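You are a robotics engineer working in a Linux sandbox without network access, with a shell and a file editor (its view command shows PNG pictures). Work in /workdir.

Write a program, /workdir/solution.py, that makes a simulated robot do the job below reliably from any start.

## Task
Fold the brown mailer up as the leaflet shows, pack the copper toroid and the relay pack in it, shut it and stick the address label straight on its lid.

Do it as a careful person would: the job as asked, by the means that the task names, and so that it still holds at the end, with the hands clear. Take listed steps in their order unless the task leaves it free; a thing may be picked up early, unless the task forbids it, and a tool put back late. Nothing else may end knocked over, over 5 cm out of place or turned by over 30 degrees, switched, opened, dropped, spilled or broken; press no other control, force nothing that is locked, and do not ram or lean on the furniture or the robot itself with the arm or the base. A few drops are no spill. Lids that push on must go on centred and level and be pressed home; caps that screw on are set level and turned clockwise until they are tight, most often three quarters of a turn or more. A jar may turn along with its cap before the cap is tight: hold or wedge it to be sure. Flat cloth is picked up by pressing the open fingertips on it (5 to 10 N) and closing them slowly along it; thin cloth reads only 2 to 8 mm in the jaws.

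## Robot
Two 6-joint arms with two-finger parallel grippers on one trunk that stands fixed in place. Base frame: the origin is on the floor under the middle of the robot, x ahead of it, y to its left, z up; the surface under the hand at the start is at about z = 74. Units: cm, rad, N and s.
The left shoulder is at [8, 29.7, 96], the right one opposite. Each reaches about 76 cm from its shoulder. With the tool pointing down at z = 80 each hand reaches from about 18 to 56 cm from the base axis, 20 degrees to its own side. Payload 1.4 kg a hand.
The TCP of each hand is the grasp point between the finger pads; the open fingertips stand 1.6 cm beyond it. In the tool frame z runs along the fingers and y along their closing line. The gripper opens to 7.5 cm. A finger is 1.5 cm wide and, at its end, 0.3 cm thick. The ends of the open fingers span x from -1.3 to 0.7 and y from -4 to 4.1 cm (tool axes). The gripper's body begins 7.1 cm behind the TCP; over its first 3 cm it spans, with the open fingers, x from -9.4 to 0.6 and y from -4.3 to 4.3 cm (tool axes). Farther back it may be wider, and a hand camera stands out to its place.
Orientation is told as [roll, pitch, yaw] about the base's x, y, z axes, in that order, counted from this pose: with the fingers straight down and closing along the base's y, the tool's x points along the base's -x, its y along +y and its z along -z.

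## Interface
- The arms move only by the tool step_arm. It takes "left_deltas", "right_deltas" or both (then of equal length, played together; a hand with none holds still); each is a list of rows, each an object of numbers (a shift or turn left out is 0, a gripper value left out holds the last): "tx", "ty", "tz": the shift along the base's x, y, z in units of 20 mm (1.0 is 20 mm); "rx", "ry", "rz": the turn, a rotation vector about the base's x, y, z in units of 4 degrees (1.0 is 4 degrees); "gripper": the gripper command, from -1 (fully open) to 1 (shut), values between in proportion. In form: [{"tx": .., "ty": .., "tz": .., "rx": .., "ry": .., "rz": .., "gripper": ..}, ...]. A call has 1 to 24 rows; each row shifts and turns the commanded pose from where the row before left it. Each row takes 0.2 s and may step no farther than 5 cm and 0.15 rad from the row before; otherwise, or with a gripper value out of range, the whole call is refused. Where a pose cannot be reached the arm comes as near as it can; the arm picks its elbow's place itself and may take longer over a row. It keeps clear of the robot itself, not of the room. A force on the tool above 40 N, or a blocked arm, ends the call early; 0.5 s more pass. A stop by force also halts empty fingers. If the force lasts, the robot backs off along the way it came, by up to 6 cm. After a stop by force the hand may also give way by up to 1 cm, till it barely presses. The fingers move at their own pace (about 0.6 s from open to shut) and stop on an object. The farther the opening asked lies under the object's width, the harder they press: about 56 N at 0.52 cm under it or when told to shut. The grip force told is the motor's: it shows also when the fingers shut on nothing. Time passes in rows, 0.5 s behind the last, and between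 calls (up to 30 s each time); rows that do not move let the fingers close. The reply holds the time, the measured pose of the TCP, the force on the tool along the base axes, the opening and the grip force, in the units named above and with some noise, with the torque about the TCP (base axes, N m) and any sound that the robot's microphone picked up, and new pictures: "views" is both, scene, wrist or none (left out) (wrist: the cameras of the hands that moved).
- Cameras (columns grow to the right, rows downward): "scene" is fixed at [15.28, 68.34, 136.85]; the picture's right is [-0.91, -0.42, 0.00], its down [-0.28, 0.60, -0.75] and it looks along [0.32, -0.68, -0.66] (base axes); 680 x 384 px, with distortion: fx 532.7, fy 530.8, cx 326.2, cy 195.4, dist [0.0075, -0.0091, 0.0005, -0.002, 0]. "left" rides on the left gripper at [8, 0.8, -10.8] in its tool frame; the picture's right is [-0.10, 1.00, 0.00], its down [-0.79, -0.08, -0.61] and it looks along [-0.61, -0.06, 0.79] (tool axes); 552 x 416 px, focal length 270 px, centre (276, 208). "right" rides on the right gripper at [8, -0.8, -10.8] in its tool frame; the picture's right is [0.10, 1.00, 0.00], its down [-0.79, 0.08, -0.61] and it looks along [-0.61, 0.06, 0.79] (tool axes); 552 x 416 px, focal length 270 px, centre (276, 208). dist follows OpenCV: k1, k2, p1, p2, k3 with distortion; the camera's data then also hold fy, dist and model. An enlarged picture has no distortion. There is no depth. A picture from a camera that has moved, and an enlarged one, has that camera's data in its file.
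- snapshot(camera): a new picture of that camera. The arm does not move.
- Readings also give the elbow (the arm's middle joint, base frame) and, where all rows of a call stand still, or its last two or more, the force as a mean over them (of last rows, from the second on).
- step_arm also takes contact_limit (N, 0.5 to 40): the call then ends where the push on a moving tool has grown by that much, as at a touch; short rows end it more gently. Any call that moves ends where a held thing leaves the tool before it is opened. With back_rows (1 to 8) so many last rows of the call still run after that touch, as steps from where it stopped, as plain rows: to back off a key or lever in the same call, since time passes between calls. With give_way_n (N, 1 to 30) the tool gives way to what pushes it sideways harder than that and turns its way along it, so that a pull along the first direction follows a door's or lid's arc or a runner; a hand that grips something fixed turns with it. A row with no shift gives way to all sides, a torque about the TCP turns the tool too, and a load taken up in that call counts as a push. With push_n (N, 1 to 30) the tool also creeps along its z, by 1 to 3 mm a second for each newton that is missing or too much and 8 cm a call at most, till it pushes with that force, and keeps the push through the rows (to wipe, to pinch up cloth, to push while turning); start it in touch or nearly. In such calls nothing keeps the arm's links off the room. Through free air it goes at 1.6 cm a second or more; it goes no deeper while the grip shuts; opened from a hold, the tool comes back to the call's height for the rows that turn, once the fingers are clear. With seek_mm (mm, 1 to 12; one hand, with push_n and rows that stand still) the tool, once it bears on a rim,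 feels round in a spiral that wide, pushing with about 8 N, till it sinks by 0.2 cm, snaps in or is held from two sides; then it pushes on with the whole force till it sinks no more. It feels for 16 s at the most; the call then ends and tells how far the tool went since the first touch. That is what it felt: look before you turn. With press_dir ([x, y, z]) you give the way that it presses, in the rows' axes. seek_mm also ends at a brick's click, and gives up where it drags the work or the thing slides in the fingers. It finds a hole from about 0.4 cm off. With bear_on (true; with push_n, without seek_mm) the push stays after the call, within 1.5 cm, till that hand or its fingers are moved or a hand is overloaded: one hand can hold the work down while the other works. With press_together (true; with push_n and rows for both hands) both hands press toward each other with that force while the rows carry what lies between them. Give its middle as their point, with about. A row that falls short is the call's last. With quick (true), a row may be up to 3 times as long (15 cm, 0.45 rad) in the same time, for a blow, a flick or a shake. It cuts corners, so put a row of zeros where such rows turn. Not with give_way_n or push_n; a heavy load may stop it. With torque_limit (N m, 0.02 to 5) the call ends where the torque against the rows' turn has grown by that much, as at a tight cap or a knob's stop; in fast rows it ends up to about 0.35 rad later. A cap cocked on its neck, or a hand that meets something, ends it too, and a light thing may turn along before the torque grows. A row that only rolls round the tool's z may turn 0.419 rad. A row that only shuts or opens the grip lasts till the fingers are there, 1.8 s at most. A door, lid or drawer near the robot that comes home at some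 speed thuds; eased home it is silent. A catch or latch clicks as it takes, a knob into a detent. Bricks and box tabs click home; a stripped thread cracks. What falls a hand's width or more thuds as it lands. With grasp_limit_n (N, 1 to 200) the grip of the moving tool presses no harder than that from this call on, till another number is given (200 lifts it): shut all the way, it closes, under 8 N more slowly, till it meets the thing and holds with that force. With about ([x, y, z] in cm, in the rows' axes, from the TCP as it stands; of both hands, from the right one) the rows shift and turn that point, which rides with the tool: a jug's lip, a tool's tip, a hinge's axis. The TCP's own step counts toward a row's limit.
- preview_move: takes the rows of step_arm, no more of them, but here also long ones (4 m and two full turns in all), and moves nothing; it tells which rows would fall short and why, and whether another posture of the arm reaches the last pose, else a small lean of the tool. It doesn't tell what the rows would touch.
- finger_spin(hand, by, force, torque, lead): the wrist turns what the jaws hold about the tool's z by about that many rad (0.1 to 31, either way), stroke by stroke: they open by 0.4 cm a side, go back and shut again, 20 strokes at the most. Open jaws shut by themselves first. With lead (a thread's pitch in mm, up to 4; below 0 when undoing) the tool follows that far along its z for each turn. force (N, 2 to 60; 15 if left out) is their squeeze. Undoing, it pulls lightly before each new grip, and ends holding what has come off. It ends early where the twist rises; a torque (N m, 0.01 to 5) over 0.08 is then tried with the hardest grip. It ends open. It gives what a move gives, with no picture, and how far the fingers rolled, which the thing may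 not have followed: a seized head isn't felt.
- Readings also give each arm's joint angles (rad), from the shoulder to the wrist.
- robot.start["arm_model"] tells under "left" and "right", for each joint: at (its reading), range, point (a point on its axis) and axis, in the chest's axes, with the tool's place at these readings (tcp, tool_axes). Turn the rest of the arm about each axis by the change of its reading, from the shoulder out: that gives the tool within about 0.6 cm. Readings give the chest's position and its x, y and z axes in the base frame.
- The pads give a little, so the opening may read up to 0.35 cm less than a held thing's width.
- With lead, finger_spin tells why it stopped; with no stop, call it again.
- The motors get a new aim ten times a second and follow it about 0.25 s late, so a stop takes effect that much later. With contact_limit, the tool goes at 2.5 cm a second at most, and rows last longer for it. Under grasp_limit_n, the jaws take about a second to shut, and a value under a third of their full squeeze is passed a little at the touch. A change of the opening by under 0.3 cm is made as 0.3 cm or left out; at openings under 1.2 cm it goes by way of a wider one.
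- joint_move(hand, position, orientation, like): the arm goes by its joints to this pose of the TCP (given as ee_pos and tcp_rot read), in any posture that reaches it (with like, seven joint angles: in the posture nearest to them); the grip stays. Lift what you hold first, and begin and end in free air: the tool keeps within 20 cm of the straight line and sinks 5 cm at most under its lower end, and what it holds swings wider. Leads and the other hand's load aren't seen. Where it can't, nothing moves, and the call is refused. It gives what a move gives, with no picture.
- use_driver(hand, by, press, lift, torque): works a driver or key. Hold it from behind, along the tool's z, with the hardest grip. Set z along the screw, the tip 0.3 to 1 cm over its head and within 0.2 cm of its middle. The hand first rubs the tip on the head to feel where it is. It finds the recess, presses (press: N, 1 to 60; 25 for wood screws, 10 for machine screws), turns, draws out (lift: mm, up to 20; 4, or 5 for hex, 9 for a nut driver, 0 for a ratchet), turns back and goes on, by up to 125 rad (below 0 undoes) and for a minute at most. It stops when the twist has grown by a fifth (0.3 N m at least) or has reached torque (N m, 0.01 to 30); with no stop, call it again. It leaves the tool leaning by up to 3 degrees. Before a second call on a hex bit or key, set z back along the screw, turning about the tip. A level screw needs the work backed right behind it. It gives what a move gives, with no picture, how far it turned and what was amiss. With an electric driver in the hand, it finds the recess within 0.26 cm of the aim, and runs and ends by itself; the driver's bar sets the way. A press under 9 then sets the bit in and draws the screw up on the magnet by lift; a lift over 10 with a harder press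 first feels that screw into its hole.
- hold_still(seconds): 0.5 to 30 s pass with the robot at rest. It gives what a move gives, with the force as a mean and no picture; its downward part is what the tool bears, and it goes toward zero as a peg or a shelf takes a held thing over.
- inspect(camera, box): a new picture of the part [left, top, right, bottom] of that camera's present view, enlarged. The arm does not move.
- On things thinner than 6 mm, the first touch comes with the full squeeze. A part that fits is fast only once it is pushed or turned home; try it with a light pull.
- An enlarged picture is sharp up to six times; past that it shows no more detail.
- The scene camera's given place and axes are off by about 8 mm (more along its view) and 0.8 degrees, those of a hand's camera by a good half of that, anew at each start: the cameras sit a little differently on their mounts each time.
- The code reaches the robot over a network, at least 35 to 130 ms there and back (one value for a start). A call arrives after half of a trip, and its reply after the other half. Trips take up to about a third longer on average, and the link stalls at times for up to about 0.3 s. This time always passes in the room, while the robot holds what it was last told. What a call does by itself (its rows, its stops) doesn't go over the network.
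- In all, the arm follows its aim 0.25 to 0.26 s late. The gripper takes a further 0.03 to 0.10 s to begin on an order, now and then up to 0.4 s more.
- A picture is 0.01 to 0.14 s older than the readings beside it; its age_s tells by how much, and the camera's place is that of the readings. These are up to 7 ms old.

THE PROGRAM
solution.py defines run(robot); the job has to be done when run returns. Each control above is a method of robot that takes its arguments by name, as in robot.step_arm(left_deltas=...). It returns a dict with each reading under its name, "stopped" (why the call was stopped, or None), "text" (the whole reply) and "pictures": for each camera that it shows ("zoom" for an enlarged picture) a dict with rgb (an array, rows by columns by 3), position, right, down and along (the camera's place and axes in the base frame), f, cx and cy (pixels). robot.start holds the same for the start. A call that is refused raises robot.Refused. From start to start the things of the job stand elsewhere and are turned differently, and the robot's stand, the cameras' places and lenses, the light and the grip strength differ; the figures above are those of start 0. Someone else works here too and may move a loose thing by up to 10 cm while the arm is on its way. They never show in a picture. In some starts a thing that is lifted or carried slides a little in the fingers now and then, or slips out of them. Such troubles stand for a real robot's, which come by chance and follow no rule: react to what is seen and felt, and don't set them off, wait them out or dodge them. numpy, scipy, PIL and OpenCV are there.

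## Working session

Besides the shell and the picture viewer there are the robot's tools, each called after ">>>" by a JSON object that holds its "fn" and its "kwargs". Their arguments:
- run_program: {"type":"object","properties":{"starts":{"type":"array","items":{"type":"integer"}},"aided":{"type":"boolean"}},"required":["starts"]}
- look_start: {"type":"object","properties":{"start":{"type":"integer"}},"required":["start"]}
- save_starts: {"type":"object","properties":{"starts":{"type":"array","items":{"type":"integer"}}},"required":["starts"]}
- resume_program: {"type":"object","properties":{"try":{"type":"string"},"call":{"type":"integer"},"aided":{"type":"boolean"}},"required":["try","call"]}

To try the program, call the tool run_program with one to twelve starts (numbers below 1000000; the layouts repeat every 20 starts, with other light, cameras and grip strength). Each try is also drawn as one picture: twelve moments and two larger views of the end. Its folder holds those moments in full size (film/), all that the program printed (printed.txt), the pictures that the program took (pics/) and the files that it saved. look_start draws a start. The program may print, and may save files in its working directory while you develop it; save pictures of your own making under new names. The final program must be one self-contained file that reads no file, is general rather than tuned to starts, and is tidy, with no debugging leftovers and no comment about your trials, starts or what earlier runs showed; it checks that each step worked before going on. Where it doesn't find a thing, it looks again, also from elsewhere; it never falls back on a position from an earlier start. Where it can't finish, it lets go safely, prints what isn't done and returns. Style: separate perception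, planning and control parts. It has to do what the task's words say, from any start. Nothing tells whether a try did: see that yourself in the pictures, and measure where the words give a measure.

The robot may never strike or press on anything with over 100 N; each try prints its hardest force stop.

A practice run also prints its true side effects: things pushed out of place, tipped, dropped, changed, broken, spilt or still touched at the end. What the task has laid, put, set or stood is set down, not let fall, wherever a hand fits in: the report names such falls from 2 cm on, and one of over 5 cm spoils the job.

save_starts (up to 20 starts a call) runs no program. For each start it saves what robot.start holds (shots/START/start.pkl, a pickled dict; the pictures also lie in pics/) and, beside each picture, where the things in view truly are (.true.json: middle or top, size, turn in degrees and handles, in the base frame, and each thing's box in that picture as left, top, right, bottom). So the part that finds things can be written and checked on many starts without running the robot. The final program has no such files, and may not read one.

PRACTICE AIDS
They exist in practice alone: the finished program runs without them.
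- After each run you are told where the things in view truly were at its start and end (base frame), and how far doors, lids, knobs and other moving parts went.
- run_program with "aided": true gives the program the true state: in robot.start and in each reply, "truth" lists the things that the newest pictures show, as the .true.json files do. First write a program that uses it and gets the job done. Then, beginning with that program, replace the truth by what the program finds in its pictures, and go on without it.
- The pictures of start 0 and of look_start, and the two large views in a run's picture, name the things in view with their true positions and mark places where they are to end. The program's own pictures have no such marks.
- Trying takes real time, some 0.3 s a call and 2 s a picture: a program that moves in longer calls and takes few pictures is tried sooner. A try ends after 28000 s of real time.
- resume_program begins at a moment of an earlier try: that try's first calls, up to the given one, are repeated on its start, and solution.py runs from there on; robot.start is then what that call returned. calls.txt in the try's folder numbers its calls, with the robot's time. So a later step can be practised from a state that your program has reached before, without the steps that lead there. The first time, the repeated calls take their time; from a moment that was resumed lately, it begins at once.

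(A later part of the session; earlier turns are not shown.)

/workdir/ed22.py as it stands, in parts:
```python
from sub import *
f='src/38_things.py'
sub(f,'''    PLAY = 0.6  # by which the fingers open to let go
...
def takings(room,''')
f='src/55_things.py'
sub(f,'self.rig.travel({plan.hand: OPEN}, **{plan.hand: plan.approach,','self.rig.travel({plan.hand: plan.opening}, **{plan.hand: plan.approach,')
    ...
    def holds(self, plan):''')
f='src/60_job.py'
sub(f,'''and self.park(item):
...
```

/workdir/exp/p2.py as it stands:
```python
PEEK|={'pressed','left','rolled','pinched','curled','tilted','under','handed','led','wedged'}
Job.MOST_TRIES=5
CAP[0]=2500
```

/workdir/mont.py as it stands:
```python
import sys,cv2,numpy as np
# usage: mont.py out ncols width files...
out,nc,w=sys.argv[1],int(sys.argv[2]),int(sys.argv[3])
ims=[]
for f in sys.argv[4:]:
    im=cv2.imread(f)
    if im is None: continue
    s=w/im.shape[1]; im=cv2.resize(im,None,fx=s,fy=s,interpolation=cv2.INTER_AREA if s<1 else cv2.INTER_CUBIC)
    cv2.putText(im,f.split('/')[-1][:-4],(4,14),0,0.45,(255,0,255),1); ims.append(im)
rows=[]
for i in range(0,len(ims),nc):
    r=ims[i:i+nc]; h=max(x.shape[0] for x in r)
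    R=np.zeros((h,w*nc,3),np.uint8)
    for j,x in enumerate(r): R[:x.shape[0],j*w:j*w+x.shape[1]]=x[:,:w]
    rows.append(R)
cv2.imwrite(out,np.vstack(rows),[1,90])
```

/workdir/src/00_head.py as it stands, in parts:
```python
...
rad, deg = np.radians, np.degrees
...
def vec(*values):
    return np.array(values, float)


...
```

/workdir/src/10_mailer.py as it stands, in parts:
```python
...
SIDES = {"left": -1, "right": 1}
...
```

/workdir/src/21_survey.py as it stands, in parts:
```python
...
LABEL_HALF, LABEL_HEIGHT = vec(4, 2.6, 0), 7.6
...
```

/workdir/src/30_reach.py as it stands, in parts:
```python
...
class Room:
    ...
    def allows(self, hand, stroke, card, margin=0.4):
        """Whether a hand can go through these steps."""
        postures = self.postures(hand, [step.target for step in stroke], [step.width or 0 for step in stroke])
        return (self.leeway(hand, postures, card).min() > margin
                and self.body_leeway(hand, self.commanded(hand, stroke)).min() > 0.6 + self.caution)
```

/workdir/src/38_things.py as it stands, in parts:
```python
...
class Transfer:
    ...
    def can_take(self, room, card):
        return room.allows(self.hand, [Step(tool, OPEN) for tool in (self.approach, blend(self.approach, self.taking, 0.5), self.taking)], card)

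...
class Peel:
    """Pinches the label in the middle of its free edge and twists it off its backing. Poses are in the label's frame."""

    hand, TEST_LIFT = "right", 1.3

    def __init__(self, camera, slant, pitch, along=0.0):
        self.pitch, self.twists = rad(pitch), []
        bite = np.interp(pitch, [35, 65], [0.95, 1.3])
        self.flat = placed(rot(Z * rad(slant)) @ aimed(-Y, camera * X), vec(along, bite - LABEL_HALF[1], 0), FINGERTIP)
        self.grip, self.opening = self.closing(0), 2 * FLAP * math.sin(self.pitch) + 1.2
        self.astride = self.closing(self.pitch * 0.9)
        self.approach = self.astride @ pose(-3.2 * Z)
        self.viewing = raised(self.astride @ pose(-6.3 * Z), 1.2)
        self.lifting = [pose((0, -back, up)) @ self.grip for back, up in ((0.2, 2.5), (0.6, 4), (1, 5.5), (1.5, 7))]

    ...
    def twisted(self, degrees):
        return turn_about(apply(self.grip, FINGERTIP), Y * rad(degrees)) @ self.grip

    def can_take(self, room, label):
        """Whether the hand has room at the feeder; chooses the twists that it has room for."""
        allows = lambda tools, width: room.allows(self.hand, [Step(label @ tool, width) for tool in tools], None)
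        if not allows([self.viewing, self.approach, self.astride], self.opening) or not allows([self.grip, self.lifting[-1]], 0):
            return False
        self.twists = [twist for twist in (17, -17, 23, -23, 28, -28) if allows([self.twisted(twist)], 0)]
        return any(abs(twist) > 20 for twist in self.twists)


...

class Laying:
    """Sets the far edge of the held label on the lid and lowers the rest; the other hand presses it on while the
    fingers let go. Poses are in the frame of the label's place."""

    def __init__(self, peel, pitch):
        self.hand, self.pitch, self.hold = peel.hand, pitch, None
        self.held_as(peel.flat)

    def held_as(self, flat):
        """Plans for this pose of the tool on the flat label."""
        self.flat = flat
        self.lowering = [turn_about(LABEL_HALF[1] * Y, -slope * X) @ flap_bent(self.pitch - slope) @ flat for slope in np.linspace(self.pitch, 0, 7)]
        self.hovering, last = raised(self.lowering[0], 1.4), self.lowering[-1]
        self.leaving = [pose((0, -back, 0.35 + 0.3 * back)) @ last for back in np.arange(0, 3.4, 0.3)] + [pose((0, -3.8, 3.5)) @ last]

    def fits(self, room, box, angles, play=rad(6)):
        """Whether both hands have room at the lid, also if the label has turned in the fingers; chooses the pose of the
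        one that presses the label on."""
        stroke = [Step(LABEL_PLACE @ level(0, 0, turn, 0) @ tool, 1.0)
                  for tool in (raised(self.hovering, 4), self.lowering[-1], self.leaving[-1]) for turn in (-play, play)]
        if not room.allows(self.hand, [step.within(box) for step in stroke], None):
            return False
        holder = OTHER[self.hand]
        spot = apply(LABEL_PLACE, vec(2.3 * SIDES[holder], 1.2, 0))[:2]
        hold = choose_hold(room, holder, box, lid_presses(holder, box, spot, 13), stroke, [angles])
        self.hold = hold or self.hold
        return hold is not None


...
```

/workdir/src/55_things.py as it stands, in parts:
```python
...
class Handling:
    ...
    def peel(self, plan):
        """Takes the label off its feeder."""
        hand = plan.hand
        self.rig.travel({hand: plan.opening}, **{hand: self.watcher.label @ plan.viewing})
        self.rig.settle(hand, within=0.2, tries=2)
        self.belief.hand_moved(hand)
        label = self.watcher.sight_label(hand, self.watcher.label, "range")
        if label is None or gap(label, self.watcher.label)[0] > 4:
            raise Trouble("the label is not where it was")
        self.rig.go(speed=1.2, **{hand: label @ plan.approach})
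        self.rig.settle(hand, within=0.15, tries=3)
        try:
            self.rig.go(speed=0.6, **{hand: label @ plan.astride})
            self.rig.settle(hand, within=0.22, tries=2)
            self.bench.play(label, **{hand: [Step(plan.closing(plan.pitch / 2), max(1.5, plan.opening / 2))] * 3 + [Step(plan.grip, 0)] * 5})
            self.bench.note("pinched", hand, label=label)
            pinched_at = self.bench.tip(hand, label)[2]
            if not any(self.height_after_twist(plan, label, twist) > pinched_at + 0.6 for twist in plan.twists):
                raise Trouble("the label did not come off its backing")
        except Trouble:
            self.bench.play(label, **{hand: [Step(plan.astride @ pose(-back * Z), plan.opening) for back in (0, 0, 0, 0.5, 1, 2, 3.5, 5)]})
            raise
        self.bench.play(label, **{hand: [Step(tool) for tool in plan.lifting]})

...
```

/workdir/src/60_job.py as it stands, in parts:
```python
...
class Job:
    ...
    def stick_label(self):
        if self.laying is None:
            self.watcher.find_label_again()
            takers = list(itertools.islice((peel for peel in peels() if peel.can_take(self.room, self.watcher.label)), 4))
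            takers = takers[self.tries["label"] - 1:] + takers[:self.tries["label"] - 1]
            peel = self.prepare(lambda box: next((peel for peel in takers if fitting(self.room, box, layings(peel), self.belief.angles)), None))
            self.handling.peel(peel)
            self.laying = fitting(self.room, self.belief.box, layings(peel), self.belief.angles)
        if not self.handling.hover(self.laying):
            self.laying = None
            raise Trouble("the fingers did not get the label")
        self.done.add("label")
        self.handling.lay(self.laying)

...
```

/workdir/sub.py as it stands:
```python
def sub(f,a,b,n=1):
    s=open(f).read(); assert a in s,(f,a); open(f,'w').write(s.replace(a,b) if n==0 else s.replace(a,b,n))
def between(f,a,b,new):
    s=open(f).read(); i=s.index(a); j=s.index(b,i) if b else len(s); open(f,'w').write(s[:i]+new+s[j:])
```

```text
truly, at the end (base frame, cm): brown mailer middle [28.0, 1.7, 74.1], turned -69.0 degrees; copper toroid middle [41.0, 26.7, 74.8], turned -108.0 degrees; brown mailer inside top [28.4, 1.8, 74.3], turned -69.0 degrees; address label middle [45.9, -28.6, 81.5], turned -72.0 degrees; label feeder middle [51.3, -26.8, 77.7], turned -72.0 degrees; brown mailer right inner wall middle [34.4, -15.0, 74.1], turned to -0.0 degrees (shut 90.0, open 0.0); brown mailer left lid wing middle [38.0, 16.0, 74.1], turned to 0.0 degrees (shut 90.0, open 0.0); brown mailer right wall top middle [33.3, -12.1, 74.1], turned to -0.0 degrees (shut 90.0, open 0.0); brown mailer left back ear middle [30.9, 14.0, 74.1], turned to 0.0 degrees (shut 90.0, open 0.0); brown mailer right outer wall middle [32.2, -9.2, 74.1], turned to -0.0 degrees (shut 90.0, open 0.0); brown mailer left inner wall middle [21.5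, 18.3, 74.1], turned to -0.0 degrees (shut 90.0, open 0.0); brown mailer left wall top middle [22.6, 15.5, 74.1], turned to -0.0 degrees (shut 90.0, open 0.0); brown mailer right back ear middle [38.5, -5.5, 74.1], turned to 0.0 degrees (shut 90.0, open 0.0); brown mailer left outer wall middle [23.8, 12.5, 74.1], turned to -0.0 degrees (shut 90.0, open 0.0); brown mailer right front ear middle [25.1, -10.7, 74.1], turned to -0.0 degrees (shut 90.0, open 0.0); brown mailer lid middle [41.5, 6.9, 74.1], turned to -0.0 degrees (shut 90.0, open 0.0)
truly, parts that move: brown mailer front wall turns from 90 (shut) to 0 (open) degrees: 0 at the start, 0 to 0 on the way, 0 at the end; brown mailer right front ear turns from 90 (shut) to 0 (open) degrees: -0 at the start, -0 to -0 on the way, -0 at the end; brown mailer right outer wall turns from 90 (shut) to 0 (open) degrees: -0 at the start, -0 to -0 on the way, -0 at the end; brown mailer back wall turns from 90 (shut) to 0 (open) degrees: -0 at the start, -0 to -0 on the way, -0 at the end; brown mailer left inner wall turns from 90 (shut) to 0 (open) degrees: -0 at the start, -0 to -0 on the way, -0 at the end; brown mailer left back ear turns from 90 (shut) to 0 (open) degrees: 0 at the start, 0 to 0 on the way, 0 at the end; brown mailer left lid wing turns from 90 (shut) to 0 (open) degrees: 0 at the start, 0 to 0 on the way, 0 at the end; brown mailer right wall top turns from 90 (shut) to 0 (open) degrees: -0 at the start, -0 to -0 on the way, -0 at the end

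start 188: the program ran to its end; ended at 103 s after 62 calls; force stops 0; side effects: order label is still touched; picture: runs/141_start188/film.png
truly, at the start (base frame, cm): brown mailer middle [38.1, -0.1, 74.1], turned -115.0 degrees; copper toroid middle [38.3, 25.6, 74.8], turned 46.0 degrees; brown mailer inside top [38.5, -0.3, 74.3], turned -115.0 degrees; relay pack middle [59.7, 42.0, 74.8], turned 77.0 degrees; address label middle [44.9, -31.8, 81.6], turned -81.0 degrees; brown mailer right front ear middle [27.2, -6.5, 74.1], turned to -0.0 degrees (shut 90.0, open 0.0); brown mailer right outer wall middle [33.2, -10.7, 74.1], turned to -0.0 degrees (shut 90.0, open 0.0); brown mailer right wall top middle [31.9, -13.5, 74.1], turned to -0.0 degrees (shut 90.0, open 0.0); brown mailer right inner wall middle [30.6, -16.3, 74.1], turned to -0.0 degrees (shut 90.0, open 0.0); brown mailer front wall middle [31.5, 3.0, 74.1], turned to 0.0 degrees (shut 90.0, open 0.0); brown mailer left front ear middle [36.0, 12.4, 74.1], turned to -0.0 degrees (shut 90.0, open 0.0); brown mailer right back ear middle [40.2, -12.6, 74.1], turned to 0.0 degrees (shut 90.0, open 0.0); brown mailer left outer wall middle [43.0, 10.5, 74.1], turned to -0.0 degrees (shut 90.0, open 0.0); brown mailer left wall top middle [44.3, 13.3, 74.1], turned to -0.0 degrees (shut 90.0, open 0.0); brown mailer left inner wall middle [45.6, 16.1, 74.1], turned to -0.0 degrees (shut 90.0, open 0.0); brown mailer back wall middle [44.8, -3.2, 74.1], turned to -0.0 degrees (shut 90.0, open 0.0)
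truly, at the end (base frame, cm): brown mailer middle [38.1, -0.1, 74.1], turned -115.0 degrees; copper toroid middle [38.3, 25.6, 74.8], turned 46.0 degrees; brown mailer inside top [38.5, -0.3, 74.3], turned -115.0 degrees; relay pack middle [59.7, 42.0, 74.8], turned 77.0 degrees; address label middle [43.8, -32.3, 84.8], turned -85.0 degrees; label feeder middle [50.5, -30.9, 77.7], turned -81.0 degrees; brown mailer right lid wing middle [47.2, -15.0, 74.1], turned to 0.0 degrees (shut 90.0, open 0.0); brown mailer right back ear middle [40.2, -12.6, 74.1], turned to 0.0 degrees (shut 90.0, open 0.0); brown mailer right inner wall middle [30.6, -16.3, 74.1], turned to -0.0 degrees (shut 90.0, open 0.0); brown mailer right wall top middle [31.9, -13.5, 74.1], turned to -0.0 degrees (shut 90.0, open 0.0); brown mailer right outer wall middle [33.2, -10.7, 74.1], turned to -0.0 degrees (shut 90.0, open 0.0); brown mailer left inner wall middle [45.6, 16.1, 74.1], turned to -0.0 degrees (shut 90.0, open 0.0); brown mailer left front ear middle [36.0, 12.4, 74.1], turned to -0.0 degrees (shut 90.0, open 0.0); brown mailer left wall top middle [44.3, 13.3, 74.1], turned to -0.0 degrees (shut 90.0, open 0.0); brown mailer left outer wall middle [43.0, 10.5, 74.1], turned to -0.0 degrees (shut 90.0, open 0.0); brown mailer lid middle [51.3, -6.2, 74.1], turned to -0.0 degrees (shut 90.0, open 0.0)
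truly, parts that move: brown mailer right front ear turns from 90 (shut) to 0 (open) degrees: -0 at the start, -0 to -0 on the way, -0 at the end; brown mailer right outer wall turns from 90 (shut) to 0 (open) degrees: -0 at the start, -0 to -0 on the way, -0 at the end; brown mailer right wall top turns from 90 (shut) to 0 (open) degrees: -0 at the start, -0 to -0 on the way, -0 at the end; brown mailer right inner wall turns from 90 (shut) to 0 (open) degrees: -0 at the start, -0 to -0 on the way, -0 at the end; brown mailer front wall turns from 90 (shut) to 0 (open) degrees: 0 at the start, 0 to 0 on the way, 0 at the end; brown mailer left front ear turns from 90 (shut) to 0 (open) degrees: -0 at the start, -0 to -0 on the way, -0 at the end; brown mailer right back ear turns from 90 (shut) to 0 (open) degrees: 0 at the start, 0 to 0 on the way, 0 at the end; brown mailer left outer wall turns from 90 (shut) to 0 (open) degrees: -0 at the start, -0 to -0 on the way, -0 at the end

start 180: the program ran to its end; ended at 92 s after 62 calls; force stops 0; side effects: order label is still touched; picture: runs/141_start180/film.png
truly, at the start (base frame, cm): brown mailer middle [30.8, 9.6, 74.1], turned -117.0 degrees; copper toroid middle [30.2, 29.4, 74.8], turned 84.0 degrees; brown mailer inside top [31.1, 9.4, 74.3], turned -117.0 degrees; relay pack middle [48.2, 26.7, 74.8], turned -68.0 degrees; address label middle [40.0, -22.6, 81.6], turned -54.0 degrees; brown mailer right wall top middle [24.2, -3.6, 74.1], turned to -0.0 degrees (shut 90.0, open 0.0); brown mailer right inner wall middle [22.8, -6.4, 74.1], turned to -0.0 degrees (shut 90.0, open 0.0); brown mailer left front ear middle [29.0, 22.1, 74.1], turned to -0.0 degrees (shut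 90.0, open 0.0); brown mailer right outer wall middle [25.6, -0.8, 74.1], turned to -0.0 degrees (shut 90.0, open 0.0); brown mailer left outer wall middle [36.0, 20.0, 74.1], turned to -0.0 degrees (shut 90.0, open 0.0); brown mailer left wall top middle [37.4, 22.8, 74.1], turned to -0.0 degrees (shut 90.0, open 0.0); brown mailer right back ear middle [32.6, -3.0, 74.1], turned to 0.0 degrees (shut 90.0, open 0.0); brown mailer left inner wall middle [38.8, 25.5, 74.1], turned to -0.0 degrees (shut 90.0, open 0.0); brown mailer right front ear middle [19.7, 3.5, 74.1], turned to -0.0 degrees (shut 90.0, open 0.0); brown mailer right lid wing middle [39.4, -5.6, 74.1], turned to 0.0 degrees (shut 90.0, open 0.0); brown mailer left back ear middle [41.9, 15.7, 74.1], turned to 0.0 degrees (shut 90.0, open 0.0)
truly, at the end (base frame, cm): brown mailer middle [30.8, 9.6, 74.1], turned -117.0 degrees; copper toroid middle [30.2, 29.4, 74.8], turned 84.0 degrees; brown mailer inside top [31.1, 9.4, 74.3], turned -117.0 degrees; relay pack middle [48.2, 26.7, 74.8], turned -68.0 degrees; address label middle [39.1, -23.4, 84.9], turned -51.0 degrees; label feeder middle [44.5, -19.3, 77.7], turned -53.0 degrees; brown mailer left inner wall middle [38.8, 25.5, 74.1], turned to -0.0 degrees (shut 90.0, open 0.0); brown mailer left wall top middle [37.4, 22.8, 74.1], turned to -0.0 degrees (shut 90.0, open 0.0); brown mailer left outer wall middle [36.0, 20.0, 74.1], turned to -0.0 degrees (shut 90.0, open 0.0); brown mailer left front ear middle [29.0, 22.1, 74.1], turned to -0.0 degrees (shut 90.0, open 0.0); brown mailer right lid wing middle [39.4, -5.6, 74.1], turned to 0.0 degrees (shut 90.0, open 0.0); brown mailer left back ear middle [41.9, 15.7, 74.1], turned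 to 0.0 degrees (shut 90.0, open 0.0); brown mailer right back ear middle [32.6, -3.0, 74.1], turned to 0.0 degrees (shut 90.0, open 0.0); brown mailer right inner wall middle [22.8, -6.4, 74.1], turned to -0.0 degrees (shut 90.0, open 0.0); brown mailer front wall middle [24.2, 12.9, 74.1], turned to 0.0 degrees (shut 90.0, open 0.0); brown mailer left lid wing middle [48.1, 11.8, 74.1], turned to 0.0 degrees (shut 90.0, open 0.0)
truly, parts that move: brown mailer right wall top turns from 90 (shut) to 0 (open) degrees: -0 at the start, -0 to -0 on the way, -0 at the end; brown mailer right inner wall turns from 90 (shut) to 0 (open) degrees: -0 at the start, -0 to -0 on the way, -0 at the end; brown mailer left front ear turns from 90 (shut) to 0 (open) degrees: -0 at the start, -0 to -0 on the way, -0 at the end; brown mailer right outer wall turns from 90 (shut) to 0 (open) degrees: -0 at the start, -0 to -0 on the way, -0 at the end; brown mailer left outer wall turns from 90 (shut) to 0 (open) degrees: -0 at the start, -0 to -0 on the way, -0 at the end; brown mailer left wall top turns from 90 (shut) to 0 (open) degrees: -0 at the start, -0 to -0 on the way, -0 at the end; brown mailer right back ear turns from 90 (shut) to 0 (open) degrees: 0 at the start, 0 to 0 on the way, 0 at the end; brown mailer left inner wall turns from 90 (shut) to 0 (open) degrees: -0 at the start, -0 to -0 on the way, -0 at the end

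start 190: the program ran to its end; ended at 117 s after 66 calls; force stops 0; side effects: none; picture: runs/141_start190/film.png
truly, at the start (base frame, cm): brown mailer middle [25.5, -16.6, 74.1], turned -122.0 degrees; copper toroid middle [48.3, 11.3, 74.8], turned 145.0 degrees; brown mailer inside top [25.9, -16.8, 74.3], turned -122.0 degrees; relay pack middle [24.9, 3.9, 74.8], turned 35.0 degrees; address label middle [42.7, -47.8, 81.6], turned -89.0 degrees; brown mailer right lid wing middle [32.6, -32.5, 74.1], turned to 0.0 degrees (shut 90.0, open 0.0); brown mailer left front ear middle [25.1, -3.9, 74.1], turned to -0.0 degrees (shut 90.0, open 0.0); brown mailer left inner wall middle [35.1, -1.5, 74.1], turned to -0.0 degrees (shut 90.0, open 0.0); brown mailer left wall top middle [33.4, -4.1, 74.1], turned to -0.0 degrees (shut 90.0, open 0.0); brown mailer left outer wall middle [31.8, -6.7, 74.1], turned to -0.0 degrees (shut 90.0, open 0.0); brown mailer right back ear middle [26.0, -29.3, 74.1], turned to 0.0 degrees (shut 90.0, open 0.0); label feeder middle [48.4, -47.7, 77.7], turned -89.0 degrees; brown mailer tuck flap middle [43.6, -28.0, 74.1], turned to -0.0 degrees (shut 90.0, open 0.0); brown mailer lid middle [37.8, -24.4, 74.1], turned to -0.0 degrees (shut 90.0, open 0.0); brown mailer back wall middle [31.7, -20.5, 74.1], turned to -0.0 degrees (shut 90.0, open 0.0); brown mailer right outer wall middle [19.3, -26.4, 74.1], turned to -0.0 degrees (shut 90.0, open 0.0)
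truly, at the end (base frame, cm): brown mailer middle [25.5, -16.6, 74.1], turned -122.0 degrees; copper toroid middle [48.3, 11.3, 74.8], turned 145.0 degrees; brown mailer inside top [25.9, -16.8, 74.3], turned -122.0 degrees; relay pack middle [24.9, 3.9, 74.8], turned 35.0 degrees; address label middle [42.4, -47.9, 81.5], turned -87.0 degrees; label feeder middle [48.1, -47.6, 77.7], turned -87.0 degrees; brown mailer right lid wing middle [32.6, -32.5, 74.1], turned to 0.0 degrees (shut 90.0, open 0.0); brown mailer tuck flap middle [43.6, -28.0, 74.1], turned to -0.0 degrees (shut 90.0, open 0.0); brown mailer right back ear middle [26.0, -29.3, 74.1], turned to 0.0 degrees (shut 90.0, open 0.0); brown mailer lid middle [37.8, -24.4, 74.1], turned to -0.0 degrees (shut 90.0, open 0.0); brown mailer back wall middle [31.7, -20.5, 74.1], turned to -0.0 degrees (shut 90.0, open 0.0); brown mailer right outer wall middle [19.3, -26.4, 74.1], turned to -0.0 degrees (shut 90.0, open 0.0); brown mailer left lid wing middle [43.0, -16.2, 74.1], turned to 0.0 degrees (shut 90.0, open 0.0); brown mailer left inner wall middle [35.1, -1.5, 74.1], turned to -0.0 degrees (shut 90.0, open 0.0); brown mailer left back ear middle [37.2, -11.6, 74.1], turned to 0.0 degrees (shut 90.0, open 0.0); brown mailer left wall top middle [33.4, -4.1, 74.1], turned to -0.0 degrees (shut 90.0, open 0.0)
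truly, parts that move: brown mailer right lid wing turns from 90 (shut) to 0 (open) degrees: 0 at the start, 0 to 0 on the way, 0 at the end; brown mailer left front ear turns from 90 (shut) to 0 (open) degrees: -0 at the start, -0 to -0 on the way, -0 at the end; brown mailer left inner wall turns from 90 (shut) to 0 (open) degrees: -0 at the start, -0 to -0 on the way, -0 at the end; brown mailer left wall top turns from 90 (shut) to 0 (open) degrees: -0 at the start, -0 to -0 on the way, -0 at the end; brown mailer left outer wall turns from 90 (shut) to 0 (open) degrees: -0 at the start, -0 to -0 on the way, -0 at the end; brown mailer right back ear turns from 90 (shut) to 0 (open) degrees: 0 at the start, 0 to 0 on the way, 0 at the end; brown mailer tuck flap turns from 90 (shut) to 0 (open) degrees: -0 at the start, -0 to -0 on the way, -0 at the end; brown mailer lid turns from 90 (shut) to 0 (open) degrees: -0 at the start, -0 to -0 on the way, -0 at the end
```

```bash
cd /workdir; for d in runs/141_*; do echo "== $d $(grep -E '^variant' $d/out.txt) $(grep -E '^pinched' $d/out.txt) z $(grep '  label right' $d/out.txt | tail -1 | awk -F'[][]' '{print $2}' | awk '{print $3}')"; grep -E "TRY|skip|RESULT|CRASH" $d/out.txt | tr -s ' ' | tr '\n' ';' | cut -c1-420; echo; done; python3 mont.py v/a.jpg 6 300 $(for d in runs/141_*; do ls $d/l_0*; done) $(for d in runs/141_*; do ls $d/l_1*; done)
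```

```text
== runs/141_start139 variant 2 along 0 (-1, 0, 55) pinched [-0.1  -1.05  0.2 ] plan [ 0.   -1.18  0.45] z 81.98
 TRY roll+ [ 0.14 -0.05 0.03] w 0.44 -> [ 0.04 -0.14 0.12]; TRY roll- [ 0.1 -0.07 -0.03] w 0.49 -> [ 0.07 -0.1 0.14]; TRY side+ [ 0.24 -0.08 0.08] w 0.03 -> [-0.27 -0.35 0.16]; TRY side- [-1. -0.29 0.31] w 0.03 -> [ 0.2 -0.31 1.33];RESULT side-;

== runs/141_start159 variant 7 along -2.3 (-1, 0, 65) pinched [-2.25 -1.14  0.61] plan [-2.3  -1.05  0.39] z 81.95
 TRY lift [ 0.06 -0.07 0.01] w 0.0 -> [-0.07 -0.15 0.3 ]; TRY outer up [-0.25 -0.1 0.33] w 0.03 -> [ 0.12 -0.04 1.02];RESULT outer up;

== runs/141_start179 variant 1 along 2.3 (-1, -22, 55) pinched [ 2.16 -1.23  0.48] plan [ 2.3  -1.18  0.45] z 81.91
 TRY lift [ 0.04 -0.06 0.03] w 0.0 -> [-0.22 -0.27 0.11]; TRY outer up [-0.47 -0.25 0.13] w 0.0 -> [-0.4 -0.19 0.94];RESULT outer up;

== runs/141_start180 variant 5 along 2.3 (-1, 0, 65) pinched [ 1.95 -1.08  0.14] plan [ 2.3  -1.05  0.39] z 81.95
 TRY lift [-0. -0.03 0.04] w 0.03 -> [ 0.04 -0.17 0.14]; TRY outer up [ 0.03 -0.18 0.16] w 0.0 -> [-0.25 -0.15 1.44];RESULT outer up;

== runs/141_start181 variant 0 along 0 (-1, 0, 55) pinched [-0.45 -1.07  0.23] plan [ 0.   -1.18  0.45] z 81.8
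 TRY side+ [ 0.3 -0.12 0.08] w 0.0 -> [-0.05 -0.46 0.13]; TRY side- [-0.34 -0.35 0.01] w 0.0 -> [ 0.07 -0.47 0.1 ]; TRY roll+ [ 0.42 -0.04 0.39] w 0.0 -> [ 0.71 -0.19 1.65];RESULT roll+;

== runs/141_start182 variant 4 along 0 (-1, 0, 65) pinched [-0.33 -1.07  0.45] plan [ 0.   -1.05  0.39] z 82.18
 TRY side+ [ 0.29 -0.28 0.21] w 0.0 -> [ 0.27 -0.37 0.64]; TRY side- [ 0.13 -0.23 0.6 ] w 0.0 -> [ 0.28 -0.33 0.67]; skip roll+; TRY roll- [ 0.26 -0.35 0.62] w 0.43 -> [ 0.19 -0.34 0.64]; TRY Y+ [0.27 0.97 0.98] w 0.0 -> [0.59 0.14 1.29];RESULT Y+;

== runs/141_start184 variant 6 along 0 (1, 0, 65) pinched [ 0.01 -1.02  0.37] plan [ 0.   -1.05  0.39] z 81.6
 TRY roll+ [-0.28 -0.04 -0.04] w 0.5 -> [-0.28 -0.11 0.2 ]; skip roll-; TRY side+ [-0.01 -0.06 0.13] w 0.02 -> [-0.07 -0.16 0.33]; TRY side- [-0.29 -0.2 0.39] w 0.02 -> [-0.3 -0.24 0.62]; TRY Y+ [-0.46 -0.09 0.19] w 0.08 -> [-0.19 -0.26 0.5 ]; TRY Y- [ 0.2 -0.1 0.2] w 0.1 -> [-0.17 -0.22 0.58];RESULT none;

== runs/141_start188 variant 11 along -2.3 (1, 0, 55) pinched [-2.36 -1.13  0.36] plan [-2.3  -1.18  0.45] z 81.6
 TRY lift [ 0.09 -0.01 0.05] w 0.0 -> [ 0.08 -0.03 0.14]; TRY outer up [ 0.27 -0.06 0.28] w 0.0 -> [0.47 0.05 1.45];RESULT outer up;

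== runs/141_start190 variant 10 along 0 (-1, 0, 55) pinched [-0.32 -1.34  0.44] plan [ 0.   -1.18  0.45] z 81.86
 TRY roll+ [0.09 0.05 0.02] w 0.5 -> [ 0.19 -0.21 0.16]; TRY roll- [0.22 0.16 0.31] w 0.32 -> [ 0.19 -0.24 0.12]; TRY side+ [ 0.29 -0.26 0.07] w 0.0 -> [ 0.22 -0.25 0.14]; TRY side- [-0.01 -0.16 0.02] w 0.0 -> [ 0.23 -0.2 0.1 ]; TRY Y+ [ 0.08 -0.28 0.01] w 0.14 -> [ 0.24 -0.24 0.06]; TRY Y- [ 0.28 -0.11 -0.16] w 0.07 -> [ 0.24 -0.2 0.05];RESULT none;

== runs/141_start191 variant 3 along -2.3 (-1, 0, 55) pinched [-2.31 -1.14  0.38] plan [-2.3  -1.18  0.45] z 82.23
 TRY lift [ 0.12 -0.08 0.01] w 0.02 -> [ 0.1 -0.09 0.16]; TRY outer up [ 0.08 -0.05 0.38] w 0.02 -> [ 0.21 -0.34 1.18];RESULT outer up;

== runs/141_start196 variant 9 along 2.3 (-1, -22, 55) pinched [ 2.45 -1.15  0.36] plan [ 2.3  -1.18  0.45] z 82.
 TRY lift [-0. 0.03 0.06] w 0.0 -> [-0.45 -0.02 1.38];RESULT lift;

== runs/141_start199 variant 8 along 0 (-1, 0, 55) pinched [-0.15 -1.25  0.55] plan [ 0.   -1.18  0.45] z 81.97
 TRY side+ [ 0.1 -0.08 0.03] w 0.01 -> [-0.06 -0.22 0.11]; TRY side- [-0.16 -0.09 -0.01] w 0.01 -> [-0.08 -0.09 0.12]; TRY roll+ [ 0.1 -0.21 -0.09] w 0.49 -> [-0.04 -0.2 0.13]; TRY roll- [ 0. -0.03 0.02] w 0.46 -> [-0.07 -0.12 0.13]; skip Y+; TRY Y- [ 0.07 -0. -0.05] w 0.06 -> [-0.07 -0.14 0.15];RESULT none;
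```

View /workdir/v/a.jpg

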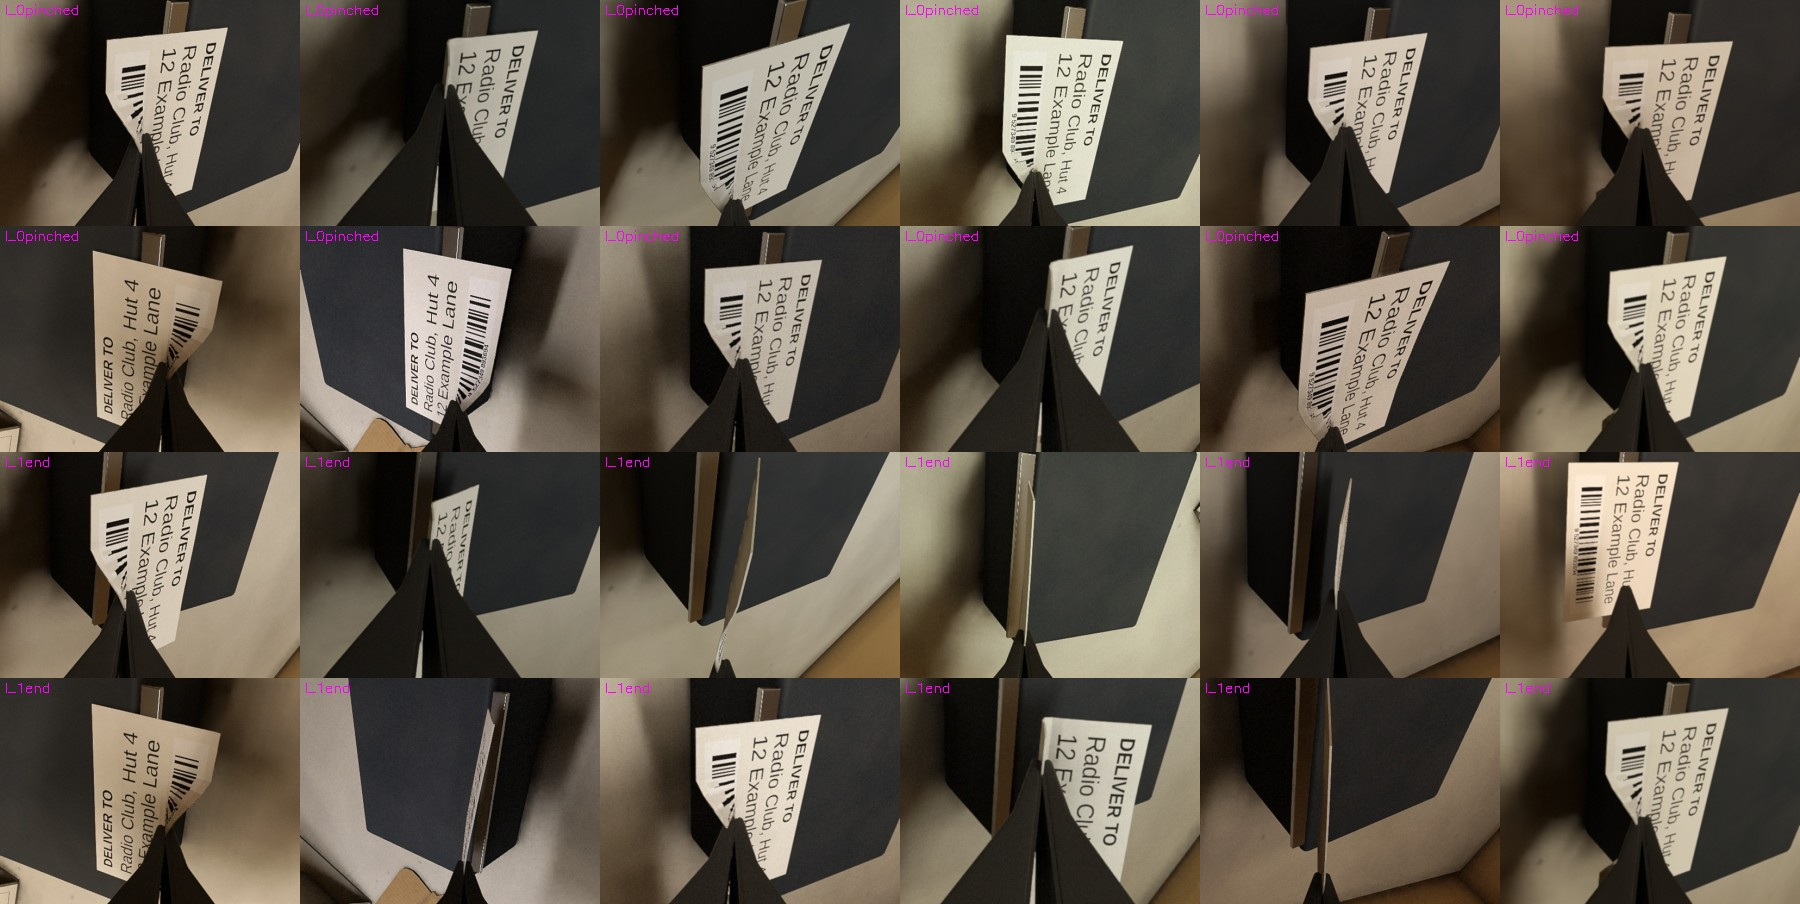

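```bash
cd /workdir && cat > ed.py <<'EOF'
from sub import sub, between
f='src/38_things.py'
between(f,'''    """Pinches the label in the middle''','''        bite = ''','''    """Pinches the label's free edge, in the middle or at the corner that is farther from the hand's camera, and twists it
    off its backing. Poses are in the label's frame."""

    hand, TEST_LIFT = "right", 1.3

    def __init__(self, camera, slant, pitch, by_corner):
        self.camera, self.pitch, self.along, self.twists = camera, rad(pitch), -2.6 * camera * by_corner, []
''')
sub(f,'vec(along, bite - LABEL_HALF[1], 0)','vec(self.along, bite - LABEL_HALF[1], 0)')
between(f,'''        self.twists = [twist for''','''class Laying''','''        self.twists = [twist for twist in self.camera * vec(17, -17, 23, -23, 28, -28) if allows([self.twisted(twist)], 0)]
        return 17 * self.camera in self.twists if self.along else any(abs(twist) > 20 for twist in self.twists)


def peels(by_corner):
    """The ways to take the label, the preferred ones first; a steep grip frees it only from a corner."""
    kinds = sorted(itertools.product((25, 35, 45, 55, 65), (0, 22, -22)), key=lambda kind: kind[0] + 0.6 * abs(kind[1]))
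    return (Peel(camera, slant, pitch, by_corner or pitch > 40) for pitch, slant in kinds for camera in (1, -1))


''')
sub(f,'self.hand, self.pitch, self.hold = peel.hand, pitch, None','self.hand, self.along, self.pitch, self.hold = peel.hand, peel.along, pitch, None')
sub(f,'vec(2.3 * SIDES[holder], 1.2, 0)','vec(max(self.along - 2.3, -3.2), 1.2, 0)')
sub('src/55_things.py','pinched_at + 0.6','pinched_at + 0.75')
sub('src/60_job.py','''            takers = list(itertools.islice((peel for peel in peels() if peel.can_take(self.room, self.watcher.label)), 4))
            takers = takers[self.tries["label"] - 1:] + takers[:self.tries["label"] - 1]
''','''            failures = self.tries["label"] - 1
            takers = list(itertools.islice((peel for peel in peels(failures > 0) if peel.can_take(self.room, self.watcher.label)), 4))
            takers = takers[failures // 2:] + takers[:failures // 2]
''')
EOF
python3 ed.py; python3 build.py exp/live.py exp/p2.py; cat an100.py; cat vjall.sh; grep -n "peels\|Peel" vj.py
```

```text
exec(open('an33.py').read())
import re
for tr in open('all20.txt').read().split()+['130_start58']:
  try: n=int(re.search(r'TASK clearing call (\d+)',open('runs/%s/out.txt'%tr).read())[1])
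  except: continue
  st,R,B,places=state(tr,n); L=st['label']
  ok=[(round(deg(p.pitch)),round(deg(yaw_of(p.flat@pose(rotation=np.eye(3)[:,[2,0,1]])))-90),int(p.flat[0,0]>0)) for p in peels() if p.can_take(R,L)]
  print('L%d'%(int(tr.split('start')[1])%20),F(L),R.things['table'].side,len(ok),ok[:4])
# usage: vjall.sh [tries...]
T="$@"; [ -z "$T" ] && T=$(cat all20.txt)
export OMP_NUM_THREADS=1 OPENBLAS_NUM_THREADS=1
echo $T | tr ' ' '\n' | xargs -P 2 -n 1 python3 vj.py 2>&1 | cut -c1-330
```

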